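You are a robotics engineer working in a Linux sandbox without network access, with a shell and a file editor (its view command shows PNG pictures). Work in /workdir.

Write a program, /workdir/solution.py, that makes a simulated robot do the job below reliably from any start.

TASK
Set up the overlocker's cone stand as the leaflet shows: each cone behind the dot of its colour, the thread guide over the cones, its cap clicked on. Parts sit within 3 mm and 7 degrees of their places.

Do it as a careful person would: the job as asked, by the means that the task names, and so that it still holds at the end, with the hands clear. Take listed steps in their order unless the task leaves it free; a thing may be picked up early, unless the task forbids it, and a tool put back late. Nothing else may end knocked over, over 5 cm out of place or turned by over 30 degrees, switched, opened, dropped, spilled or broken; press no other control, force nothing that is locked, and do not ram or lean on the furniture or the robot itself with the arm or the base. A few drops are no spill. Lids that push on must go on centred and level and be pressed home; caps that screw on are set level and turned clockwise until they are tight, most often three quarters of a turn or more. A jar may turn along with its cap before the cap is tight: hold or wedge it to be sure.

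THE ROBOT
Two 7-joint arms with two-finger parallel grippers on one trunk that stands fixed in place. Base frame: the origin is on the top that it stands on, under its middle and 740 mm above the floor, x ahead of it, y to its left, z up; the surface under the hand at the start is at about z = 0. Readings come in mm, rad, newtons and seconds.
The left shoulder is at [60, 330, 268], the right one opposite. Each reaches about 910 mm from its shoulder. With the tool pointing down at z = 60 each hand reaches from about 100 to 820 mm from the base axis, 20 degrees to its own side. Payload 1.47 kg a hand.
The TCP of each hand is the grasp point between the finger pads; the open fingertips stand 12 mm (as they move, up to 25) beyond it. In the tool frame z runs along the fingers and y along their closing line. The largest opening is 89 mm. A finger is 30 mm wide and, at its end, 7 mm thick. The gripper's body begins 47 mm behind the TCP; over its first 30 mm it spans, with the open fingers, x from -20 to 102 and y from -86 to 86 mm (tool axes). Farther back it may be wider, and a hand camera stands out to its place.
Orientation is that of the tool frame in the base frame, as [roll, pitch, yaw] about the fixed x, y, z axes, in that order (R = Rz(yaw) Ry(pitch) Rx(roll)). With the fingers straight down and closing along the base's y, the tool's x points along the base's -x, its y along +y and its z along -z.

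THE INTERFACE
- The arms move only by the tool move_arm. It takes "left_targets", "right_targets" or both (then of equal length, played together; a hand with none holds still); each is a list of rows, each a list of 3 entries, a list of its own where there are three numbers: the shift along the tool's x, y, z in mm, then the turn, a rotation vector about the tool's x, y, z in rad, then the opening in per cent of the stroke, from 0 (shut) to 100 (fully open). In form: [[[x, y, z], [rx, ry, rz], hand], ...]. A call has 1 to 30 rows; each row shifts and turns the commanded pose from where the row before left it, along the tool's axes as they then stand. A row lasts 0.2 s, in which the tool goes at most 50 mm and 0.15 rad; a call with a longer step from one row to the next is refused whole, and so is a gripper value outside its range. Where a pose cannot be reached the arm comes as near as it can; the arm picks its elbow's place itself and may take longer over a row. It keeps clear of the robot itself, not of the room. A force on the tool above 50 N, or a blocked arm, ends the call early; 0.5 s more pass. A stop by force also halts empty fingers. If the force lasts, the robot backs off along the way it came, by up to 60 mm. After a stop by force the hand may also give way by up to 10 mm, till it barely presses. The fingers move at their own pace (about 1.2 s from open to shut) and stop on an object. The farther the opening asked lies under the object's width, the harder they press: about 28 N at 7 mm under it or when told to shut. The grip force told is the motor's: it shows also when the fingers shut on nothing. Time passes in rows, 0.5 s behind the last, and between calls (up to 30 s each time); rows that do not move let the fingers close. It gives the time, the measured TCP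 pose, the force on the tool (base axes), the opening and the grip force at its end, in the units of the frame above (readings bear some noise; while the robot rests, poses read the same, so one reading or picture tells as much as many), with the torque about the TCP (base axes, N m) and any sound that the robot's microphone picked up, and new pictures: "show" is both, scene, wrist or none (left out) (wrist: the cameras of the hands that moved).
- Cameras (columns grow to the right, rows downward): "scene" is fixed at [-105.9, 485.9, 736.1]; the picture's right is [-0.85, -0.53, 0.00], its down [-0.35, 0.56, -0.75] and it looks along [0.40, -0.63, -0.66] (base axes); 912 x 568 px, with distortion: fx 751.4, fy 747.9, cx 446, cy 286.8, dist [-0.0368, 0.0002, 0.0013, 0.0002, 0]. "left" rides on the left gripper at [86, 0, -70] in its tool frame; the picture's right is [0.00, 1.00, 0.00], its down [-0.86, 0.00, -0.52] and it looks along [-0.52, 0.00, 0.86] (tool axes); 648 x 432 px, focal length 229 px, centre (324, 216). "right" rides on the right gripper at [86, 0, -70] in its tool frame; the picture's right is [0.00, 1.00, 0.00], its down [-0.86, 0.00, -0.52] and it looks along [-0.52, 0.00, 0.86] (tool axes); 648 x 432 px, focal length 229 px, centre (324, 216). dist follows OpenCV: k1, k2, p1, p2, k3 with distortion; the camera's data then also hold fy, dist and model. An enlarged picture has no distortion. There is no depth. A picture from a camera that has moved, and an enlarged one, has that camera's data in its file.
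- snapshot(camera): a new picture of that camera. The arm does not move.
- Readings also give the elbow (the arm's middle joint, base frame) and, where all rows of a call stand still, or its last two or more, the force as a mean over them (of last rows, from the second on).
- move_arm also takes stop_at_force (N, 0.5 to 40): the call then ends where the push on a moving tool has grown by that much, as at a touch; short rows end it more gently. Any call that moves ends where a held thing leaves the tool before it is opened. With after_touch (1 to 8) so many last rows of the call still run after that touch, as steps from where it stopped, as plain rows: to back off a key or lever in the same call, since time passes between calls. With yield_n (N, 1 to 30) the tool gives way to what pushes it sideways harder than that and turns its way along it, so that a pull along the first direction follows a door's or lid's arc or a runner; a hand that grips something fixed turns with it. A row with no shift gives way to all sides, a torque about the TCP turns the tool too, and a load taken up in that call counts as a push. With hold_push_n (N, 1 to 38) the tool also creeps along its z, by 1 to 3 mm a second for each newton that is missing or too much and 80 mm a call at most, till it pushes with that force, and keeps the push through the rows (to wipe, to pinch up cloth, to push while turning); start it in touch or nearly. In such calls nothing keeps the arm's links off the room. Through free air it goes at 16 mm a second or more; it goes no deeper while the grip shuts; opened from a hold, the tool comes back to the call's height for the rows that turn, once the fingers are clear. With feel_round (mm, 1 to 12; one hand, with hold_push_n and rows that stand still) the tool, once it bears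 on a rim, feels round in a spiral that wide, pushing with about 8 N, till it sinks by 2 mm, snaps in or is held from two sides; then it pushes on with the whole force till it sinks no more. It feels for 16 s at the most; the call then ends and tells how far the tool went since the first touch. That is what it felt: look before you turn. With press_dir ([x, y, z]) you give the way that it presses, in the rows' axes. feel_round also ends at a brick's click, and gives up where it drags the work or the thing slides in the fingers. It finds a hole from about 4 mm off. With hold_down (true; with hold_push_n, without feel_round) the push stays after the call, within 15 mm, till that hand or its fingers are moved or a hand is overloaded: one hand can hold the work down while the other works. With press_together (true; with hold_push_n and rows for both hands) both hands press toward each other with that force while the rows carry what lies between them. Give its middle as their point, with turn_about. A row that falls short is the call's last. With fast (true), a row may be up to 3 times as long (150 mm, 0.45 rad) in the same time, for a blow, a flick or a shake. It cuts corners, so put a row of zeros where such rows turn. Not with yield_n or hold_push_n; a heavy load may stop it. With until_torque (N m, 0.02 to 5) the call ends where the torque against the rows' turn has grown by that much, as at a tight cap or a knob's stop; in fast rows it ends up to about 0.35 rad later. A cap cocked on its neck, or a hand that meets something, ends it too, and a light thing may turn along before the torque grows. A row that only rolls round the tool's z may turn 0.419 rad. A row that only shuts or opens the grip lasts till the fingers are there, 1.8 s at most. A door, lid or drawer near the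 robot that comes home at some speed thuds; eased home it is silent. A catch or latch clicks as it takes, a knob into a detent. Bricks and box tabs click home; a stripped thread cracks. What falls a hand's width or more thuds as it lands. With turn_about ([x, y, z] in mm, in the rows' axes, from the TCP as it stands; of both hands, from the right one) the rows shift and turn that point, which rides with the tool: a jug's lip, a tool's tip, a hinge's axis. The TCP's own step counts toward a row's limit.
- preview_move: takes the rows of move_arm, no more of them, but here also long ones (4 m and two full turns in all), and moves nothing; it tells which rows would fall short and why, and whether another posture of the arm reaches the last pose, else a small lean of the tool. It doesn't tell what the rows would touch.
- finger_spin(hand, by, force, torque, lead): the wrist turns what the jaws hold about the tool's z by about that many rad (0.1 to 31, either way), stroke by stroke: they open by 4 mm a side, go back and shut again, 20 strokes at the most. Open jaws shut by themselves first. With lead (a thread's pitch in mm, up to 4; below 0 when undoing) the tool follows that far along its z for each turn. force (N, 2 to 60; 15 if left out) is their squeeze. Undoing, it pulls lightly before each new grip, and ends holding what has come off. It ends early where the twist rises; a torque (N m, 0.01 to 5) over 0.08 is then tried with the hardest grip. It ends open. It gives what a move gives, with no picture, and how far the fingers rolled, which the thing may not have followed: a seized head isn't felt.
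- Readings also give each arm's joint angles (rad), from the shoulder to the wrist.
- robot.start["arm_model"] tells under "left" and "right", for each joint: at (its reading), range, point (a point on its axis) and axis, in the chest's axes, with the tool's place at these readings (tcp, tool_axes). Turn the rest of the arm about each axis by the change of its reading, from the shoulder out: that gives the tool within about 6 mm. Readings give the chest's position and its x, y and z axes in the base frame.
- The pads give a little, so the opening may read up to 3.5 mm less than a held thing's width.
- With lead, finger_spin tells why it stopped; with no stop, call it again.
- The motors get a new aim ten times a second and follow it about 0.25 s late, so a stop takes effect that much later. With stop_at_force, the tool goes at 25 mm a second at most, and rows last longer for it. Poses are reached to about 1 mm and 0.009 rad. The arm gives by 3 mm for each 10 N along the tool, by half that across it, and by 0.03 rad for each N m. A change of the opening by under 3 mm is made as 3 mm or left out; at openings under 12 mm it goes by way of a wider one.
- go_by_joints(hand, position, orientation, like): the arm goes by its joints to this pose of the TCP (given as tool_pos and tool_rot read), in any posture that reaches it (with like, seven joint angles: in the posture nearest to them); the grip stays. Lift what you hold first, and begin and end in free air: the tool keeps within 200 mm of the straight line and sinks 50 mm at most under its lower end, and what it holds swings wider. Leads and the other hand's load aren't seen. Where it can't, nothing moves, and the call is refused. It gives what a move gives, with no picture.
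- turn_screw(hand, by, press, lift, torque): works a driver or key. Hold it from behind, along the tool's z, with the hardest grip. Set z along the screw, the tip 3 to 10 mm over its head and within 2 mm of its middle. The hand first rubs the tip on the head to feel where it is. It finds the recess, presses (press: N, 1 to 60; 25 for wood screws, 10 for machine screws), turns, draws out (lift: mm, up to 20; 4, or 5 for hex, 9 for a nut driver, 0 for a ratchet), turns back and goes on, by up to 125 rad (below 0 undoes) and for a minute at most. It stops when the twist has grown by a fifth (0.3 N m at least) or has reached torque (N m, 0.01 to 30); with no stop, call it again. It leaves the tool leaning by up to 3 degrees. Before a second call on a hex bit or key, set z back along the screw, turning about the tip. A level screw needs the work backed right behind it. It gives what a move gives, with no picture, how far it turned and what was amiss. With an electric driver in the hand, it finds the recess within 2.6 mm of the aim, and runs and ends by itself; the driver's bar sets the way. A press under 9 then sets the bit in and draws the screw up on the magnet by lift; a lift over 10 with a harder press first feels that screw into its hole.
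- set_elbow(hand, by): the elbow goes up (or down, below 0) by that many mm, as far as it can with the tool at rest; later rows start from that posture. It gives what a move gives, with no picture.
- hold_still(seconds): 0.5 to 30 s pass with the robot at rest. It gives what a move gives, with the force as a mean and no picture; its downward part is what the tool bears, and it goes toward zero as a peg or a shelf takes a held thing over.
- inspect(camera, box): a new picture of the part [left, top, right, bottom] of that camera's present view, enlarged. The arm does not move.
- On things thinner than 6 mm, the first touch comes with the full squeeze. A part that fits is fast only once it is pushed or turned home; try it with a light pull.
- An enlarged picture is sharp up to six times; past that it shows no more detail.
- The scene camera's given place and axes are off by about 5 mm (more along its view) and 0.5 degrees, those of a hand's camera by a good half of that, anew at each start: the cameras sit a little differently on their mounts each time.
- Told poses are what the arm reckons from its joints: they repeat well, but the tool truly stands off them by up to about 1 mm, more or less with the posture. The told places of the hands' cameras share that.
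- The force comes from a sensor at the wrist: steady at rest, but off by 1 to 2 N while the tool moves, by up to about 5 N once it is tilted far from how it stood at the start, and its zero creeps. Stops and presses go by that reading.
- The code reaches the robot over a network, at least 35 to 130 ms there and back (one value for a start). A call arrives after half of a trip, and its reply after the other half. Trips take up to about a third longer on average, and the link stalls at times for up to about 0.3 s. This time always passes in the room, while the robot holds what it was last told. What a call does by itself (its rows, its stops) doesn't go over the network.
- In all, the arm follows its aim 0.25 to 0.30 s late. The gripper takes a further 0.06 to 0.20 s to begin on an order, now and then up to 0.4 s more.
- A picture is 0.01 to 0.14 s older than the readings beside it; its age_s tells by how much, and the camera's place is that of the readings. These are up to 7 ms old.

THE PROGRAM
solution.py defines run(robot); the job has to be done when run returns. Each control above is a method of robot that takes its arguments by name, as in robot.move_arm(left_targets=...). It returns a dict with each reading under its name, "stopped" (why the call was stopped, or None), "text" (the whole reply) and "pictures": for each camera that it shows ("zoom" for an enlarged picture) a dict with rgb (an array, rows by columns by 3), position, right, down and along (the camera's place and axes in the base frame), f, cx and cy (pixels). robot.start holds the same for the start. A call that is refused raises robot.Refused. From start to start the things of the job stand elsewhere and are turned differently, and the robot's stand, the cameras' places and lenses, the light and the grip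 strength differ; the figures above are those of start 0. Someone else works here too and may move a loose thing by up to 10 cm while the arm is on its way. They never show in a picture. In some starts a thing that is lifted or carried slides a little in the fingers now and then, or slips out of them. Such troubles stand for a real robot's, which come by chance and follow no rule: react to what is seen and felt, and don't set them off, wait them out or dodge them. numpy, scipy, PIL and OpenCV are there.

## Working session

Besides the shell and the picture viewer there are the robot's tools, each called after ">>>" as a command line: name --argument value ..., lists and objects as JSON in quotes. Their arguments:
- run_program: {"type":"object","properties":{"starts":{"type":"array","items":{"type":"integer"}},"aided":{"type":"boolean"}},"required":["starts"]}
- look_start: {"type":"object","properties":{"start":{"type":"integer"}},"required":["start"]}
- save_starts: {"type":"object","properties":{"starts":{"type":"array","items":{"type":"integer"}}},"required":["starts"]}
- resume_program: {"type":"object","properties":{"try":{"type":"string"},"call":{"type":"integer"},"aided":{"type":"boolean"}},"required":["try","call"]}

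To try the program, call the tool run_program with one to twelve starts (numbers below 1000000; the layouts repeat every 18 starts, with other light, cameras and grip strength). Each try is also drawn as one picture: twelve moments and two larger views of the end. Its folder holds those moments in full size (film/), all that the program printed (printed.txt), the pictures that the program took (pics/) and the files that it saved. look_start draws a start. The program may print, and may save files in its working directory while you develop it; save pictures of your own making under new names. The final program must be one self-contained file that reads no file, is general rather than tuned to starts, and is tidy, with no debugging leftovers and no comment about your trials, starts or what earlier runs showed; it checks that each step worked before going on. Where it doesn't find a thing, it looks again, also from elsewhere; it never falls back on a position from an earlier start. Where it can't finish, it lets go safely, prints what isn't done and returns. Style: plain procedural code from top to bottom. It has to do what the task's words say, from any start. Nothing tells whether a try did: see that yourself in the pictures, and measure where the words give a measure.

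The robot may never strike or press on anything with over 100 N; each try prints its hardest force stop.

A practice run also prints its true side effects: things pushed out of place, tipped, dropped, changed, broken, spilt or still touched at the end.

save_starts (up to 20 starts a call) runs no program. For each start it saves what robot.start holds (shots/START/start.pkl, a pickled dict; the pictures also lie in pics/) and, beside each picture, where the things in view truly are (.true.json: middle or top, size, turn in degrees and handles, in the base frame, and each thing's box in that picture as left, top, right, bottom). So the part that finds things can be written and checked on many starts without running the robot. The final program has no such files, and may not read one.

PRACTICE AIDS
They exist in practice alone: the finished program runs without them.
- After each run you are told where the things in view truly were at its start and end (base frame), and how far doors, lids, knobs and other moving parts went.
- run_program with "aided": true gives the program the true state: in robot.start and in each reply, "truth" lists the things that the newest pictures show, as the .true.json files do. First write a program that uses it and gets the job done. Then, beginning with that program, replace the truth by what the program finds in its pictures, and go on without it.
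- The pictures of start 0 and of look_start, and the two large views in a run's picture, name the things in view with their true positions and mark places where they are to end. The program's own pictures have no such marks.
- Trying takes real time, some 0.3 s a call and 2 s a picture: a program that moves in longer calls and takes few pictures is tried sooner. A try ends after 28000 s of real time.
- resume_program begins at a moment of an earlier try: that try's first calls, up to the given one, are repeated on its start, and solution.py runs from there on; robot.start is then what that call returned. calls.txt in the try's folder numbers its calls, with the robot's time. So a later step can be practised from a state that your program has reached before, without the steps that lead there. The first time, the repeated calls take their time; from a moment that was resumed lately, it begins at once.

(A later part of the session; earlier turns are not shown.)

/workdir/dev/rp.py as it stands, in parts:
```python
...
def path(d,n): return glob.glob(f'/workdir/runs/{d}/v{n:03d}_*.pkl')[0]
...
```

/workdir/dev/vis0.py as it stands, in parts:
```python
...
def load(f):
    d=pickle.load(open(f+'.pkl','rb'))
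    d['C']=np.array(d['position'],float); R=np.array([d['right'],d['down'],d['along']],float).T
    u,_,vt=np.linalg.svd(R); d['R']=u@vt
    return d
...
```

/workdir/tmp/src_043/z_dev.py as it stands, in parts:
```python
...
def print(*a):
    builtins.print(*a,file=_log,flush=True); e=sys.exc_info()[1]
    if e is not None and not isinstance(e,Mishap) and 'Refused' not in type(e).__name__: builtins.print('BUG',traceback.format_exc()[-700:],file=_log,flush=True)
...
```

```bash
cd /workdir && cat src/c2_find.py
```

```text
# ---------------------------------------------------------------- finding things by their colour

CELL = 3.0                                  # the table is searched in squares of this size

# The lowest and the highest redness, blueness and brightness of each tint, against white.
TINTS = {
    'white': ((-0.13, -0.07, -0.65), (0.07, 0.18, 9)),
    'shaded white': ((-0.13, -0.11, -1.5), (0.08, 0.25, 9)),
    'steel': ((-0.14, -0.07, -1.6), (0.2, 0.25, 9)),
    'dark': ((-0.14, -0.11, -9), (0.14, 0.3, -0.55)),
    'olive': ((-0.45, -0.26, -9), (-0.15, 0, -0.1)),
    'table': ((0.01, -0.35, -9), (0.2, -0.06, 9)),
    'wood': ((0.12, -0.55, -9), (0.33, -0.18, 9)),
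    'orange': ((0.27, -9, -9), (0.8, -0.3, 9)),
    'red': ((0.85, -0.3, -9), (9, 9, 9)),
    'blue': ((-0.7, 0.45, -9), (0.2, 9, 9)),
    'green': ((-9, -9, -9), (-0.6, 0, 9)),
    'yellow': ((0, -9, -9), (0.31, -0.8, 9)),
}
TINT_OF = {'mat': 'olive', 'plate': 'white', 'rack': 'wood', 'low block': 'wood', 'tall block': 'wood',
           'pin': 'steel', 'felt': 'dark', 'holder': 'orange', 'thick mast': 'steel',
           'thin mast': 'steel', 'guide': 'white', 'cap': 'dark'}

# By how much a thing may be tipped over when it is at rest.
RESTS = {'pin': [0, 1.571], 'felt': [0, 1.571], 'holder': [0, 1.692, np.pi], 'cone': [0, 1.669],
         'thick mast': [0, 1.556], 'thin mast': [0, 1.524], 'cap': [0, 1.571, np.pi]}
TOPS = {'pin': 100, 'thick mast': 165, 'thin mast': 89}         # the height of the face that shows upright steel


def log_colours(rgb):
    """Redness, blueness and brightness, such that a change of light only adds a constant."""
    red, green, blue = np.moveaxis(np.log(rgb + np.float32(4)), -1, 0)
    return np.stack([red - green, blue - green, green], axis=-1)


def balance(job, hand, views):
    """Learns what white looks like in one camera: as the lightest patches that are not burnt out."""
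    pixels = np.vstack([view.rgb[:len(view.rgb) // 2].reshape(-1, 3) for view in views])
    pixels = pixels[pixels.max(axis=1) < 250]
    lightness = pixels.min(axis=1)
    job.whites[hand] = np.median(log_colours(pixels[lightness >= np.percentile(lightness, 97)]), axis=0)
    for view in views:
        view.tints = {}


def has_tint(job, view, colours, tint):
    return cv2.inRange(colours - job.whites[view.hand], *np.array(TINTS[tint], float)) > 0


def stands_out(job, view, colours):
    """Where a picture differs from the coloured mat or table round it, or is darker than the white plate."""
    size = 1 + 2 * int(view.f / 12)
    background = log_colours(cv2.medianBlur(view.rgb, size))
    differs = np.linalg.norm((colours - background) * [1, 1, 0.8], axis=2) > 0.1
    differs = np.uint8(differs & ~has_tint(job, view, background, 'steel'))
    darker = np.uint8(cv2.morphologyEx(colours[..., 2], cv2.MORPH_BLACKHAT, np.ones((size, size))) > 0.3)
    off_plate = np.ones_like(darker)
    blot(differs, project(view, moved(job.plate.pose, np.vstack(block(89, 307, 0, PLATE, -7))))[0])
    blot(off_plate, project(view, moved(job.plate.pose, oblong(83, 301, PLATE, -7)))[0])
    return np.where(off_plate, differs, cv2.morphologyEx(darker, cv2.MORPH_CLOSE, np.ones((size // 9, size // 9)))) > 0


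def tinted(job, view, tint):
    """1 where the picture has this tint. Steel also has to stand out from what it lies on."""
    if tint not in view.tints:
        colours = log_colours(cv2.GaussianBlur(view.rgb, (0, 0), 0.7))
        mask = has_tint(job, view, colours, tint)
        if 'white' in tint:                     # burnt-out and very dim pixels have no hue to go by
            mask |= view.rgb.min(axis=2) > 225
        elif tint == 'dark':
            mask |= colours[..., 2] < job.whites[view.hand][2] - 2.1
        elif tint == 'steel':
            mask &= stands_out(job, view, colours)
        view.tints[tint] = np.packbits(mask)
    return np.unpackbits(view.tints[tint], count=view.clear.size).reshape(view.clear.shape).astype(np.float32)


def ground(job, points, margin=0.0):
    """The height of the table, or of the mat or the plate, under these points or within a margin of them."""
    heights = np.zeros(points.shape[:-1])
    for item in job.built:
        if item.kind in ('mat', 'plate'):
            (low, high), _ = SHAPES[item.kind][0]
            level = moved(inverse(item.pose), points)[..., :2]
            inside = ((level > low[2, :2] - margin) & (level < low[0, :2] + margin)).all(axis=-1)
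            heights[inside] = np.maximum(heights[inside], item.pose[2, 3] + high[0, 2])
    return heights


def ground_grid(job, low, high):
    """Points all over the ground between two corners."""
    x, y = np.meshgrid(np.arange(low[0], high[0], CELL), np.arange(low[1], high[1], CELL))
    grid = np.dstack([x, y, np.zeros_like(x)])
    grid[..., 2] = ground(job, grid)
    return grid


def bare(view, known):
    """1 where a picture shows neither the hand nor one of the known things; the mat and the plate are ground."""
    clear = view.clear.copy()
    for item in known:
        for rings, _ in SHAPES[item.kind][item.kind in ('mat', 'plate'):]:
            blot(clear, project(view, moved(item.pose, np.vstack(rings)))[0])
    return cv2.erode(clear, np.ones((2 + int(view.f / 80),) * 2))


def votes(job, views, grid, tint, heights, known=()):
    """For each point of the grid, the share of the pictures that show the tint at all these heights over it."""
    total, weight = np.zeros((2, *grid.shape[:2]), np.float32)
    for view in views:
        clear = bare(view, known)
        spots = [project(view, grid + [0, 0, height]) for height in heights]
        seen = np.min([sample(clear, pixels) for pixels, _ in spots], axis=0) * spots[0][1] ** 2
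        total += seen * np.min([sample(tinted(job, view, tint), pixels) for pixels, _ in spots], axis=0)
        weight += seen
    return total / (weight + 0.02)


def room_at(job, point):
    """How far a point is inside the part of the table where loose things can be."""
    return min(cv2.pointPolygonTest(job.table, point[:2], True), point[0] + 25, job.wall - 110 - point[0],
               np.linalg.norm(list(FEET.values()) - point[:2], axis=1).min() - 60,
               np.min(np.linalg.norm(job.clutter[:, :2] - point[:2], axis=1) - 0.3 * job.clutter[:, 2], initial=999) - 3)


def resting(kind, tip):
    """The pose of a thing that rests tipped over by this angle, with its main body over the origin."""
    pose = turn(y=tip) @ shift(*-MIDDLES[kind])
    return shift(z=-moved(pose, CORNERS[kind])[:, 2].min()) @ pose


def is_round(kind, pose):
    """Whether a thing in this pose looks the same however it is turned about the vertical."""
    return len(SHAPES[kind][0][0][0]) > 4 and bool(abs(pose[2, 2]) > 0.8)


def hunches(job, views, grid, kind, tint, tip, count):
    """The poses in which a thing's footprint best covers patches of its tint on the table."""
    rest = resting(kind, tip)
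    bodies = [moved(rest, np.vstack(rings)) for rings, _ in SHAPES[kind]]
    size, height = np.linalg.norm(np.vstack(bodies)[:, :2], axis=1).max(), bodies[0][:, 2].max()
    heights = [0.2 * height, 0.85 * height] if height > 30 else [0.8 * height]
    if kind in TOPS and not tip:
        heights = [TOPS[kind]]
    shares = votes(job, views, grid, tint, heights, job.things + job.built + COLUMNS)
    half = int(size / CELL) + 5
    yaws = [0] if is_round(kind, rest) else np.arange(0, np.pi, min(0.26, 8 / size))
    flips = [0] if is_round(kind, rest) or kind in (*TOPS, 'felt') else [0, np.pi]
    if kind in COMES_IN.values():
        yaws = [heading(job.plate.pose)]        # the wooden stands lie square with the plate
    best, best_yaw = np.zeros((2, *shares.shape), np.float32)
    for yaw in yaws:
        free = np.ones((2 * half + 1, 2 * half + 1), np.float32)
        for body in bodies:
            blot(free, moved(turn(z=yaw), body)[:, :2] / CELL + half)
        footprint, margin = 1 - free, free - cv2.erode(free, np.ones((7, 7)))
        kernel = footprint / footprint.sum() - margin / margin.sum()
        score = cv2.filter2D(shares, -1, kernel, borderType=cv2.BORDER_CONSTANT)
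        best_yaw[score > best], best = yaw, np.maximum(best, score)
    peaks = np.argwhere((best == cv2.dilate(best, np.ones((11, 11)))) & (best > 0.12))
    peaks = [tuple(peak) for peak in peaks if room_at(job, grid[tuple(peak)]) > 0]
    return [shift(*grid[peak]) @ turn(z=best_yaw[peak] + flip) @ rest
            for peak in sorted(peaks, key=lambda peak: -best[peak])[:count] for flip in flips]


def homes(job, kind):
    """Where a kind of part stands in its wooden stand."""
    spots = [shift(0, y) for y in RACK] if kind == 'pin' else [shift(z=REST * (kind == 'guide'))]
    return [item.pose @ spot for item in job.built if item.kind == COMES_IN.get(kind) for spot in spots]


def is_at_home(job, item):
    facing = 0.99 if item.kind == 'guide' else -2
    return lean(item.pose) < 0.5 and any(apart(home, item.pose) < 8 and home[:3, 0] @ item.pose[:3, 0] > facing
                                         for home in homes(job, item.kind))


def is_doubtful(job, item):
    return item.score < DOUBTFUL - 0.1 * is_at_home(job, item)


def beside(job, item):
    """Everything that is known but this thing, and but the mat, which hides nothing."""
    return [other for other in job.things + job.built + COLUMNS if other is not item and other.kind != 'mat']


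def inner_points(item):
    """Points inside a thing's main body; of the guide, inside its arm, which tells which way round it lies."""
    rings, _ = SHAPES[item.kind][item.kind == 'guide']
    corners = np.vstack([along_edges(ring, 20)[::1 + len(ring) // 10] for ring in rings])
    centre = (rings[0] + rings[-1]).mean(axis=0) / 2
    return moved(item.pose, np.vstack([centre + share * (corners - centre) for share in (0.5, 0.8)]))


def best_views(job, views, item):
    """The few pictures that show a good part of a thing largest."""
    points = inner_points(item)
    shares = np.array([in_sight(view, points, beside(job, item)).mean() for view in views])
    merits = shares * (shares > 0.3) * [project(view, middle(item))[1] for view in views]
    return [views[index] for index in np.argsort(merits)[::-1][:4] if merits[index] > 0.3 * merits.max()]


def fill(job, views, item):
    """How much of a thing shows its tint, 0 to 1; 1 where the pictures show too little of it to tell."""
    points, count, shown = inner_points(item), 0, []
    tint = 'shaded white' if item.kind == 'guide' else item.colour or TINT_OF[item.kind]
    for view in views:
        seen = in_sight(view, points, beside(job, item))
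        count += seen.sum()
        if item.kind == 'cone':                 # its tube is of another colour
            seen &= ~is_behind(view.camera[:3, 3], points, item.pose, BODIES['cone'][1])
        shown += list(sample(tinted(job, view, tint), project(view, points)[0][None])[0, seen])
    return np.mean(shown) if shown and count > 0.6 * len(points) else 1.0


def land(job, item):
    """Moves a thing up or down till it rests on what is under it. Returns by how much."""
    points = moved(item.pose, SKINS[item.kind])
    lift = -points[:, 2].min()
    for other in job.things + job.built:
        corners = moved(other.pose, CORNERS[other.kind])
        if (corners.min(axis=0) < points.max(axis=0))[:2].all() and (corners.max(axis=0) > points.min(axis=0))[:2].all():
            for planes in BODIES[other.kind]:
                x, y, z = other.pose[:3, :3] @ planes[:, :3].T
                outside = moved(inverse(other.pose), points) @ planes[:, :3].T + planes[:, 3] + 3 * np.hypot(x, y)
                upward = z > -0.01
                ways_out = -outside / np.where(upward, np.maximum(z, 0.01), z)
                top, bottom = ways_out[:, upward].min(axis=1), ways_out[:, ~upward].max(axis=1)
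                lift = top[(top > bottom) & (bottom < 15)].max(initial=lift)
    item.pose = shift(z=lift) @ item.pose
    return abs(lift)


def settle(job, views, item, span, lies_free, tilted=False):
    """Fits a thing at about the lean that it is thought to have. One that lies free must rest on something."""
    spin, others = 0.1 * (not is_round(item.kind, item.pose)), beside(job, item)
    if item.kind == 'guide' and lies_free and not tilted:
        lay(job, item)
    slack = (3, 3, 4, 0.15, 0.15, spin) if tilted else (3, 3, 0.4, 0.008, 0.008, spin)
    item.score = fit(views, item, others, shift(*middle(item)), slack, (span, span, 0))
    lift = land(job, item) if lies_free else 0
    if 1 < lift < 30:
        slack = (3, 3, 0.4, 0.01 + 0.03 * tilted, 0.01 + 0.03 * tilted, spin)
        item.score = fit(views, item, others, shift(*middle(item)), slack, (2 + lift, 2 + lift, 0))
        lift = land(job, item)
    item.score *= lift < 3.5


def lay(job, item):
    """Tips a fallen pin, mast or guide about its middle till it rests as low as it can."""
    axes = item.pose[:3, :2].T * [[0.4], [1]] if item.kind == 'guide' else [unit(np.cross(item.pose[:3, 2], [0, 0, 1]))]
    for step, axis in product((0.09, 0.02), axes):
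        trials = [thing(item.kind, change_in(shift(*middle(item)), (0, 0, 0, *axis * step * count)) @ item.pose)
                  for count in range(-4, 5)]
        for trial in trials:
            land(job, trial)
        item.pose = min(trials, key=lambda trial: moved(trial.pose, SKINS[item.kind])[:, 2].mean()).pose


def fit_rod(job, views, rod):
    """Fits a fallen pin or mast by its tint, as its edges are faint; they only tell its two ends apart.

    Its score is how much more of it shows as steel than of the ground round it.
    """
    length, half = HANDLING[rod.kind].height, HANDLING[rod.kind].girth / 2
    ahead, aside = np.reshape(np.meshgrid(np.linspace(-0.15, 1.15, 27), [-half - 7, -half - 3, -3, 0, 3, half + 3, half + 7]), (2, -1))
    inside = (np.abs(ahead - 0.5) < 0.49) & (np.abs(aside) < half)
    known = [item for item in beside(job, rod) if TINT_OF.get(item.kind) != 'wood']
    masks = [(view, np.dstack([np.ones_like(view.clear), tinted(job, view, 'steel')]) * bare(view, known)[..., None])
             for view in views]
    for step in (4, 2.5, 1):
        lay(job, rod)
        across = unit(np.cross(rod.pose[:3, 2], [0, 0, 1]))
        points = rod.pose[:3, 3] + np.outer(ahead * length, rod.pose[:3, 2]) + np.outer(aside, across)
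        frame = shift(*middle(rod)) @ turn(z=np.arctan2(across[1], across[0]))
        motions = np.array([change_in(frame, step * np.array([0.6 * x, 1.5 * y, 0, 0, 0, 0.015 * yaw]))
                            for x in range(-4, 5) for y in range(-6, 7) for yaw in range(-4, 5)])
        tried = points @ motions[:, :3, :3].transpose(0, 2, 1) + motions[:, None, :3, 3]
        seen, shown = np.moveaxis(sum(sample(mask, project(view, tried)[0]) for view, mask in masks), 2, 0)
        shares = shown / np.maximum(seen, 1)
        scores = (shares[:, inside].sum(axis=1) / np.maximum(np.minimum(seen, 1)[:, inside].sum(axis=1), 0.8 * inside.sum())
                  - shares[:, ~inside].mean(axis=1))
        rod.pose = motions[scores.argmax()] @ rod.pose
    lay(job, rod)
    rod.score = scores.max()
    if rod.kind != 'pin' and rod.score > 0.3:
        ends = [thing(rod.kind, pose) for pose in (rod.pose, end_for_end(rod))]
        for end in ends:
            settle(job, views, end, 5, True)
        rod.pose = max(ends, key=lambda end: end.score).pose


def unsettle(job, views, item, guess):
    """Tries whether a thing leans on something instead, from several tilts; it takes a clearly better fit."""
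    centre, to_beat = middle(thing(item.kind, guess)), item.score + 0.03
    sight = views[0].camera[:3, 3] - centre
    gentle = disc(0.15 if item.kind in COMES_IN else 0.35, 0)[::8]
    steep = disc(0.75, 0)[::5] if item.kind == 'felt' else []
    for tilt in [(0, 0, 0), *gentle, *steep]:
        trial = thing(item.kind, shift(*centre) @ turn(*tilt) @ shift(*-centre) @ guess)
        if np.linalg.norm(tilt) > 0.5:
            trial.pose = shift(*sight / sight[2] * 15) @ trial.pose
        settle(job, views, trial, 10, True, True)
        if 0.36 < trial.score < 0.65:
            settle(job, views, trial, 4, True, True)
        if trial.score > to_beat:
            item.pose, item.score, to_beat = trial.pose, trial.score, trial.score
        if trial.score > 0.6:
            break


def rethink(job, views, item):
    """Tries all the ways in which a stubby thing can rest where it is, and takes the one that fits best."""
    spot, to_beat = shift(*middle(item)[:2]), item.score + 0.04
    for rest in (resting(item.kind, tip) for tip in RESTS[item.kind]):
        for yaw in [0] if is_round(item.kind, rest) else np.arange(16) * np.pi / 8:
            trial = thing(item.kind, spot @ turn(z=yaw) @ rest)
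            land(job, trial)
            settle(job, views, trial, 10, True)
            if trial.score > to_beat:
                item.pose, item.score, to_beat = trial.pose, trial.score, trial.score


def rim_strength(view, rims):
    """How clearly a picture has an edge at each point of these like circles, one to a column."""
    pixels, scale = project(view, rims)
    along = unit(np.roll(pixels[:, 0], 1, axis=0) - np.roll(pixels[:, 0], -1, axis=0))
    return edge_strength(view, 0.3 * scale.mean(), pixels, along[:, ::-1] * [1, -1])


def is_reversed(view, cap, before):
    """Whether a cap is fitted end for end: by the hole in its foot if an end shows, or else by how it was before."""
    facing = unit(view.camera[:3, 3] - middle(cap)) @ cap.pose[:3, 2]
    if abs(facing) < 0.45:
        return cap.pose[:3, 2] @ before[:3, 2] < 0
    rims = np.stack([disc(size, HANDLING['cap'].height * (facing > 0)) for size in np.arange(4, 6.6, 0.5)], axis=1)
    has_hole = rim_strength(view, moved(cap.pose, rims)).max(axis=1).mean() > 0.49
    return has_hole == (facing > 0)


def is_rod(item):
    """Whether a thing is a pin or a mast that has fallen over."""
    return item.kind in TOPS and lean(item.pose) > 0.9


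def credit(job, views, item):
    """How far a fit is to be believed, 0 to 1, by the tint inside it. Upright steel mirrors the ground, and is rare."""
    if item.kind in TOPS:
        return 1.0 if is_rod(item) or is_at_home(job, item) or item.pose[2, 3] > 40 else 0.85
    return np.sqrt(fill(job, views, item))


def overlap(item, other):
    least = 25 if item.kind == other.kind else 0 if other.kind == 'pin' and lean(other.pose) < 0.1 else 10
    return np.linalg.norm(middle(item) - middle(other)) < least


def find(job, views, grid, kind, colour=None, wanted=1, places=()):
    """Up to `wanted` things of one kind that the pictures show and that are not known yet.

    They are looked for at the given places, and, until enough are found for sure, all over the grid.
    """
    known = [item for item in job.things + job.built if (item.kind in HANDLING) == (kind in HANDLING)]
    found = []
    for anywhere in (False, True):
        poses = places if not anywhere else [
            pose for tip in RESTS.get(kind, [0])
            for pose in hunches(job, views, grid, kind, colour or TINT_OF[kind], tip, wanted + (7 if kind in TOPS and tip else 3))]
        trials = [thing(kind, pose, colour) for pose in poses]
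        shown = [(item, near, item.pose) for item in trials if (near := best_views(job, views, item))]
        lie_free = anywhere and kind in HANDLING
        for item, near, _ in shown:
            if is_rod(item):
                fit_rod(job, near, item)
            else:
                settle(job, near, item, 12, lie_free)
        for item, near, guess in shown:
            may_lean = lie_free and kind not in TOPS and (kind != 'felt' or lean(guess) < 0.9)
            if may_lean and not any(other.score > 0.52 and overlap(item, other) for other in trials):
                unsettle(job, near, item, guess)
        for item, near, _ in shown:
            item.score *= 0.7 ** sum(overlap(item, other) and item.pose[:3, 2] @ other.pose[:3, 2] > 0.85
                                     for other in job.refuted)
            item.score *= 1 if room_at(job, middle(item)) > (45 if is_rod(item) else 5) else 0.5
            item.score *= credit(job, near, item)
        for item in sorted(trials, key=lambda item: -item.score):
            if item.score > (0.3 if kind in HANDLING else 0.12) and not any(overlap(item, other) for other in known + found):
                found.append(item)
        if sum(not is_doubtful(job, item) for item in found) >= wanted:
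            break
    return sorted(found, key=lambda item: is_doubtful(job, item))[:wanted]
```

```bash
cd /workdir && cat > dev/piclist.py <<'EOF'
import glob,json,os,sys
d='runs/'+sys.argv[1]; t0=float(sys.argv[2])
calls={int(l.split()[0]):l.strip() for l in open(d+'/calls.txt')}
P={}
for f in sorted(glob.glob(d+'/pics/*.json')):
    n=int(os.path.basename(f).split('_')[0]); P.setdefault(n,[]).append(f)
out=[]
for n in sorted(P):
    if n in calls and float(calls[n].split()[1])>t0:
        j=json.load(open(P[n][0])); out.append('%d(%.0fs %s %s)'%(n,float(calls[n].split()[1]),os.path.basename(P[n][0]).split('_')[1][0],','.join(str(round(v)) for v in j['position'])))
print(' '.join(out[:int(sys.argv[3])]))
EOF
python3 dev/piclist.py 044_start207 850 30; echo; python3 dev/piclist.py 044_start210 800 30; echo; python3 dev/piclist.py 044_start212 800 30; tail -3 runs/044_start207/calls.txt; ls runs/044_start207/pics | tail -4; grep -c . runs/044_start207/calls.txt;  awk '{print $4}' runs/044_start207/calls.txt | sort | uniq -c
```

```text
550(852s z 422,131,262) 560(870s z 258,0,352) 561(870s z 258,0,352) 566(876s z 257,1,194) 567(882s z 257,1,194) 571(887s z 256,0,286) 575(896s r 408,52,322) 578(900s z 408,52,317) 589(913s r 352,33,329) 590(925s z 352,33,329) 591(926s z 352,33,329) 593(929s r 473,23,329) 594(930s z 473,23,329) 595(932s z 473,23,329) 597(934s r 464,-99,328) 598(936s z 464,-99,328) 599(937s z 464,-99,328) 603(940s z 354,-296,222) 610(949s z 354,-249,204) 614(954s r 355,-32,342) 617(958s z 356,-32,256) 621(965s r 355,-34,336) 624(968s z 355,-34,238) 636(986s z 435,-200,171) 637(988s z 435,-200,171) 639(988s z 432,-200,110) 640(988s z 432,-199,111) 655(1021s z 431,-200,148) 656(1022s z 430,-200,149) 658(1026s z 424,-205,93)

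550(807s z 273,-326,285) 554(811s r 389,88,323) 557(812s z 389,90,262) 568(825s z 274,-248,351) 569(825s z 275,-248,351) 574(833s z 275,-247,195) 575(833s z 275,-247,195) 578(836s z 275,-248,194) 579(836s z 275,-248,194) 582(839s z 274,-248,286) 586(871s r 469,138,323) 589(875s z 470,138,264) 600(890s z 260,0,352) 601(895s z 261,0,353) 606(912s z 258,2,196) 607(915s z 258,2,196) 610(919s z 258,1,288) 614(926s r 416,50,323) 617(931s z 416,50,318) 630(956s r 332,-26,329) 631(961s z 332,-26,329) 632(961s z 332,-26,329) 634(962s r 452,-45,330) 635(966s z 452,-45,330) 636(966s z 452,-45,330) 638(968s r 433,-166,330) 639(968s z 433,-166,330) 640(968s z 433,-166,330) 643(969s z 469,-308,232) 651(994s z 454,-257,212)

504(804s z 287,-297,286) 513(817s l 477,309,322) 516(819s z 476,308,263) 527(837s z 273,-226,350) 528(837s z 273,-226,351) 533(842s z 271,-226,194) 534(844s z 271,-226,194) 537(852s z 271,-226,287) 541(856s l 397,200,323) 544(858s z 397,200,263) 554(867s z 272,-152,351) 555(870s z 272,-151,351) 561(880s z 272,-151,195) 562(882s z 272,-151,195) 565(884s z 271,-150,287) 569(887s l 411,242,323) 572(899s z 410,241,264) 582(912s z 287,92,353) 583(914s z 287,92,352) 589(923s z 287,92,196) 590(923s z 287,92,196) 593(927s z 287,92,196) 594(928s z 287,92,196) 597(929s z 287,93,287) 601(936s l 404,148,323) 604(940s z 405,148,318) 614(950s z 393,-104,329) 615(951s z 393,-104,329) 617(955s z 393,-103,284) 618(955s z 393,-104,284)
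908 1532.2 s move_arm
909 1535.0 s go_by_joints
910 1537.9 s go_by_joints
963_zoom.json
963_zoom.png
968_zoom.json
968_zoom.png
910
    187 go_by_joints
     20 hold_still
    159 inspect
    378 move_arm
     94 preview_move
     72 snapshot
```

```bash
cd /workdir && cat > dev/pics.py <<'EOF'
import glob,sys,cv2,numpy as np
d='runs/'+sys.argv[1]; cols=int(sys.argv[2]); sc=float(sys.argv[3]); ims=[]
for n in sys.argv[4:]:
    f=glob.glob(d+'/pics/%03d_*.png'%int(n))[0]; im=cv2.resize(cv2.imread(f),(int(648*sc),int(432*sc)),interpolation=cv2.INTER_AREA)
    cv2.putText(im,n,(5,22),0,.7,(255,0,255),2); ims.append(im)
while len(ims)%cols: ims.append(ims[0]*0)
cv2.imwrite('/workdir/tmp/m.png',np.vstack([np.hstack(ims[i:i+cols]) for i in range(0,len(ims),cols)]))
EOF
python3 dev/pics.py 044_start207 4 0.7 578 590 594 598 603 610 617 624 636 639 655 658; cp tmp/m.png tmp/m1.png; python3 dev/pics.py 044_start210 4 0.7 617 631 632 635 639 640 643 651;  cp tmp/m.png tmp/m2.png; python3 dev/piclist.py 044_start207 1027 40; python3 dev/piclist.py 044_start210 995 40;  python3 dev/piclist.py 044_start212 956 50; sed -n 570,660p runs/044_start207/calls.txt | awk '{printf "%s:%s:%s ",$1,$2,substr($4,1,4)}'
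```

```text
677(1068s z 360,2,180) 684(1092s r 363,24,300) 687(1098s z 363,23,170) 693(1112s r 294,0,330) 694(1114s z 294,0,330) 695(1116s z 294,0,329) 697(1118s r 417,-6,329) 698(1119s z 416,-6,329) 699(1125s z 416,-6,329) 701(1127s r 410,-128,329) 702(1128s z 410,-128,329) 703(1131s z 410,-128,329) 707(1136s z 454,-224,214) 711(1152s r 342,-102,342) 714(1156s z 341,-103,255) 718(1176s r 344,-140,301) 721(1181s z 344,-139,169) 725(1200s r 372,68,249) 728(1212s z 372,67,156) 737(1238s z 346,88,210) 745(1256s z 415,-212,229) 750(1274s z 364,104,192) 754(1276s r 370,56,302) 758(1279s z 371,54,170) 762(1282s r 355,-67,323) 765(1285s z 354,-67,209) 770(1294s z 347,-132,241) 778(1311s z 398,-206,236) 789(1330s z 400,-245,221) 797(1341s z 394,75,192) 802(1348s z 423,-138,207) 812(1364s r 333,-638,409) 813(1364s z 333,-638,409) 814(1366s z 333,-638,409) 817(1369s r 471,-308,410) 818(1370s z 471,-308,410) 819(1370s z 471,-308,410) 822(1372s r 298,6,409) 823(1373s z 298,6,409) 824(1375s z 298,6,409)
655(1002s r 383,-98,340) 658(1009s z 382,-98,247) 667(1038s z 447,-28,232) 674(1045s r 380,-89,344) 677(1048s z 380,-88,265) 682(1050s z 396,-312,234) 686(1055s r 422,-272,282) 689(1060s z 421,-272,186) 693(1063s r 490,-218,313) 697(1064s z 490,-218,180) 698(1084s r 490,-218,180) 699(1087s z 490,-218,181) 700(1089s z 490,-217,181) 701(1091s z 490,-218,181) 702(1091s z 490,-218,181) 710(1101s z 422,35,234) 717(1121s z 433,-8,213) 726(1144s z 429,-155,231) 731(1157s r 333,-638,410) 732(1158s z 333,-638,410) 733(1158s z 333,-638,410) 736(1174s r 471,-307,410) 737(1176s z 471,-308,410) 738(1178s z 471,-308,410) 741(1182s r 299,6,410) 742(1184s z 299,6,410) 743(1186s z 299,6,410) 749(1196s l 449,190,409) 750(1198s z 449,190,409) 751(1200s z 449,190,409) 754(1210s l 412,546,409) 755(1210s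 z 412,546,409) 756(1210s z 412,546,409) 762(1214s z 398,-149,244) 766(1218s r 409,-202,342) 769(1228s z 409,-202,270) 774(1234s z 474,-171,235) 778(1237s r 410,-180,342) 781(1237s z 409,-180,271) 787(1245s z 466,-147,230)
626(964s z 393,-101,315) 633(970s r 441,-253,331) 636(995s z 441,-252,268) 646(1003s z 392,-103,413) 647(1005s z 392,-103,412) 649(1006s z 394,-101,378) 650(1006s z 393,-101,378) 657(1019s z 393,-101,402) 661(1022s r 523,-102,417) 665(1045s z 523,-103,179) 678(1059s r 482,-175,417) 679(1060s z 482,-175,417) 680(1060s z 482,-175,417) 682(1065s r 512,-58,418) 683(1068s z 512,-58,418) 684(1070s z 512,-58,418) 686(1072s r 394,-28,418) 687(1072s z 394,-28,418) 688(1072s z 394,-28,418) 693(1075s r 332,-638,427) 694(1098s z 332,-638,427) 695(1101s z 332,-638,427) 698(1102s r 471,-308,428) 699(1103s z 471,-308,428) 700(1105s z 471,-308,428) 703(1106s r 298,5,428) 704(1106s z 298,5,428) 705(1108s z 298,5,428) 711(1114s l 447,189,428) 712(1117s z 447,189,428) 713(1120s z 447,189,428) 716(1121s l 410,545,428) 717(1121s z 410,545,428) 718(1124s z 410,545,428) 723(1156s r 108,-739,428) 724(1160s z 108,-739,428) 725(1161s z 108,-739,428) 728(1162s r 410,-546,427) 729(1165s z 410,-546,427) 730(1166s z 410,-546,427) 733(1167s r 448,-190,428) 734(1169s z 448,-190,428) 735(1170s z 448,-190,428) 741(1178s l 298,-6,428) 742(1180s z 298,-6,428) 743(1181s z 298,-6,428) 746(1182s l 470,307,427) 747(1184s z 470,307,427) 748(1186s z 470,307,427) 752(1211s r 292,-735,428)
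570:886.5:move 571:886.6:insp 572:888.3:move 573:889.6:move 574:894.0:move 575:895.7:move 576:897.5:hold 577:899.4:move 578:899.5:prev 579:901.4:move 580:904.3:go_b 581:906.2:move 582:906.3:insp 583:906.9:insp 584:908.2:move 585:908.4:insp 586:908.9:insp 587:910.0:move 588:910.8:move 589:912.9:move 590:925.4:move 591:926.5:move 592:928.0:move 593:929.0:move 594:930.5:move 595:931.5:move 596:933.0:move 597:934.1:move 598:935.6:move 599:936.8:move 600:937.7:move 601:937.9:insp 602:938.4:insp 603:939.8:move 604:940.0:insp 605:940.6:insp 606:941.7:move 607:942.6:move 608:945.9:move 609:947.2:move 610:948.6:move 611:949.8:move 612:951.2:move 613:952.3:move 614:953.8:move 615:954.9:move 616:956.4:move 617:957.5:move 618:957.6:prev 619:959.1:move 620:961.8:go_b 621:964.6:move 622:964.8:insp 623:966.1:move 624:967.9:move 625:969.6:move 626:969.7:prev 627:971.2:move 628:973.3:go_b 629:973.4:snap 630:973.6:prev 631:979.6:move 632:979.8:insp 633:983.1:move 634:983.3:prev 635:984.5:move 636:986.2:move 637:988.1:go_b 638:988.2:snap 639:988.4:insp 640:988.5:insp 641:991.2:go_b 642:991.3:snap 643:991.4:insp 644:991.6:insp 645:994.2:go_b 646:994.3:snap 647:994.5:insp 648:994.6:insp 649:1013.1:go_b 650:1014.5:move 651:1014.7:insp 652:1016.4:prev 653:1017.5:move 654:1021.2:go_b 655:1021.4:snap 656:1021.5:prev 657:1025.8:move 658:1025.9:insp 659:1026.4:prev 660:1027.5:move 
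```

View /workdir/tmp/m1.png

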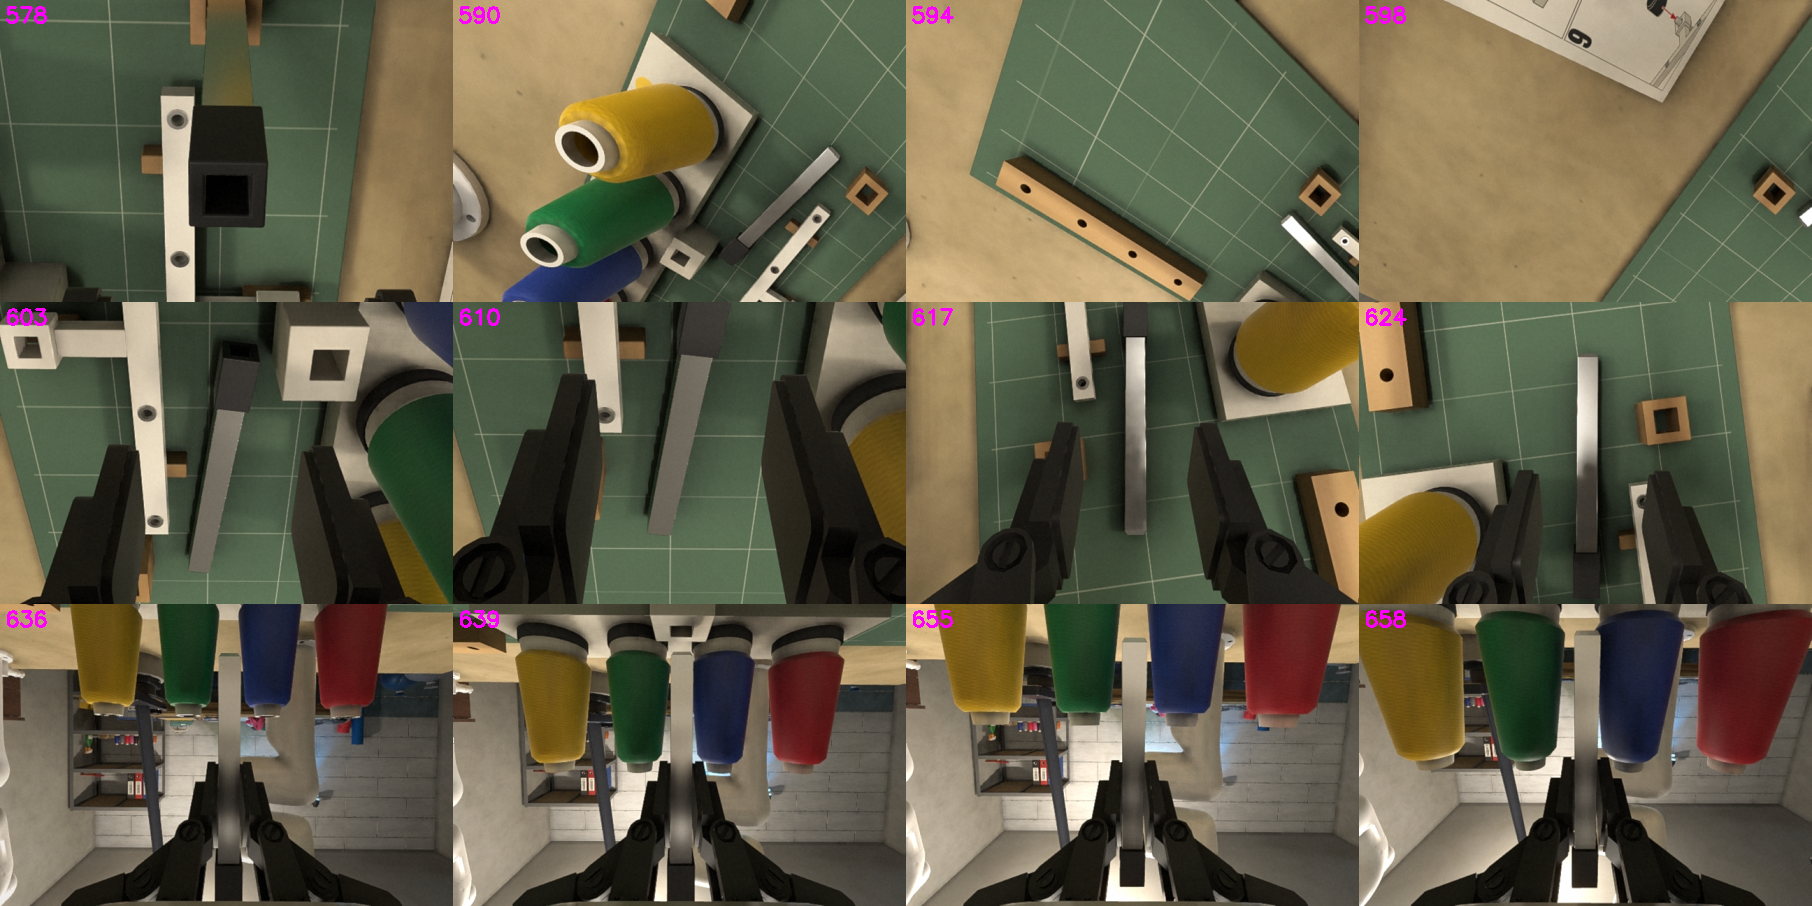

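View /workdir/tmp/m2.png

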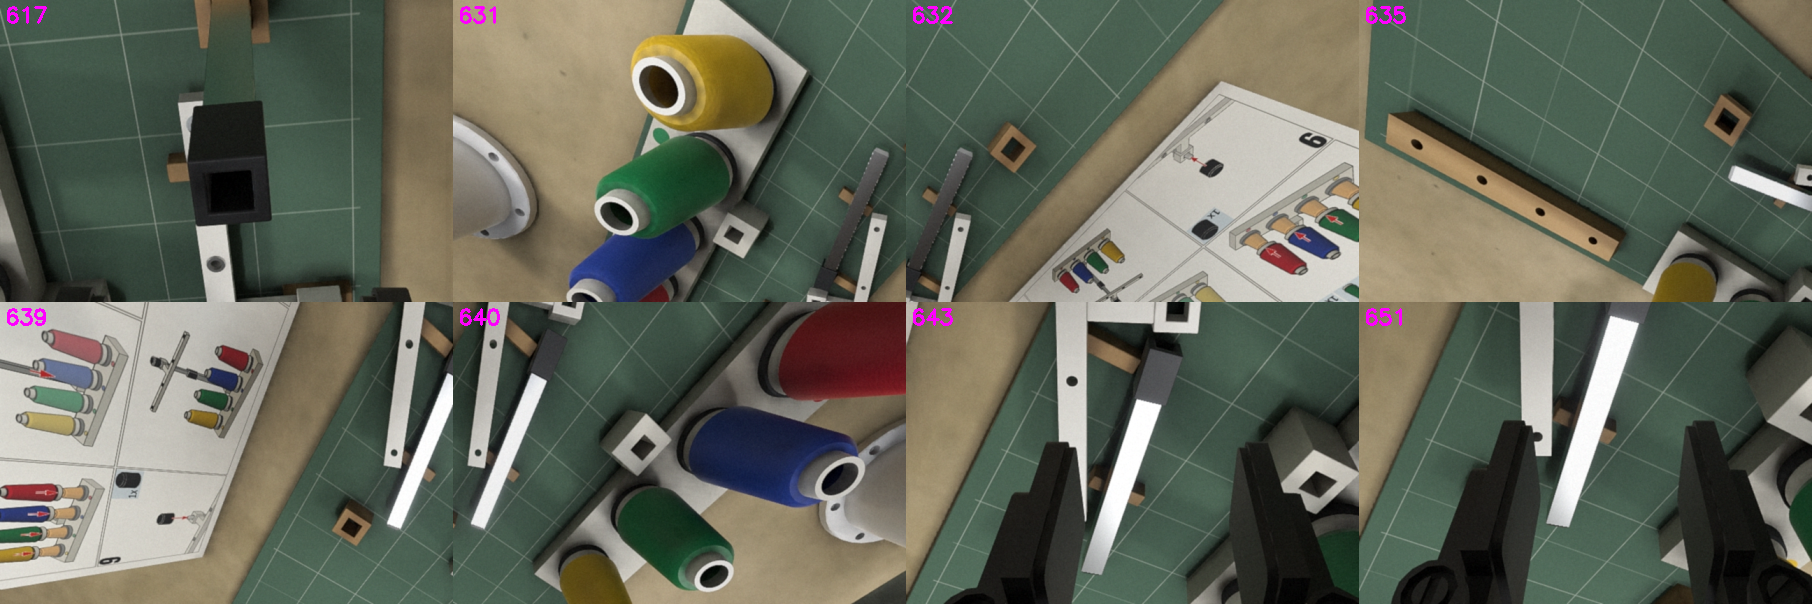

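```bash
cd /workdir && python3 dev/pics.py 044_start212 4 0.7 661 665 678 679 680 682 683 684 686 688 698 700; for d in runs/0[2-4]*_start*; do f=$d/log.txt; [ -f $f ] || f=$d/printed.txt; grep -q INJECTED $f || grep -h "slipped out" $f | sed 's/ [0-9]:.*//' | sed "s|^|${d:5:3} |"; done | awk '{$1="";print}' | sort | uniq -c; cat dev/slides.py
```

```text
      9  cone
     42  felt
      7  guide
      3  holder
      1  pin
      2  thick mast
import re,glob,collections
out=collections.defaultdict(list); n=collections.Counter()
for f in sorted(glob.glob('/workdir/runs/0[34]*/log.txt')):
    kind=None; first=False
    for l in open(f):
        m=re.match(r' take ([a-z ]+)',l)
        if m: kind=m.group(1); first='put' in l and 'pitch 0.00' in l.replace('-0.00','0.00')
        if 'INJECTED' in l: first=False
        if 'slipped out' in l and first: out[kind].append((f.split('/')[3][:12],'OUT')); first=False
        m=re.search(r'measure_grip \[\d+s\] d \[([^\]]+)\]',l)
        if m and first:
            z=float(m.group(1).split()[2]); n[kind]+=1; first=False
            if abs(z)>3.5: out[kind].append((f.split('/')[3][:12],z))
for k in n: print(k,n[k],' '.join('%s:%s'%(a[:3]+'/'+a[9:],b) for a,b in out[k]))
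```

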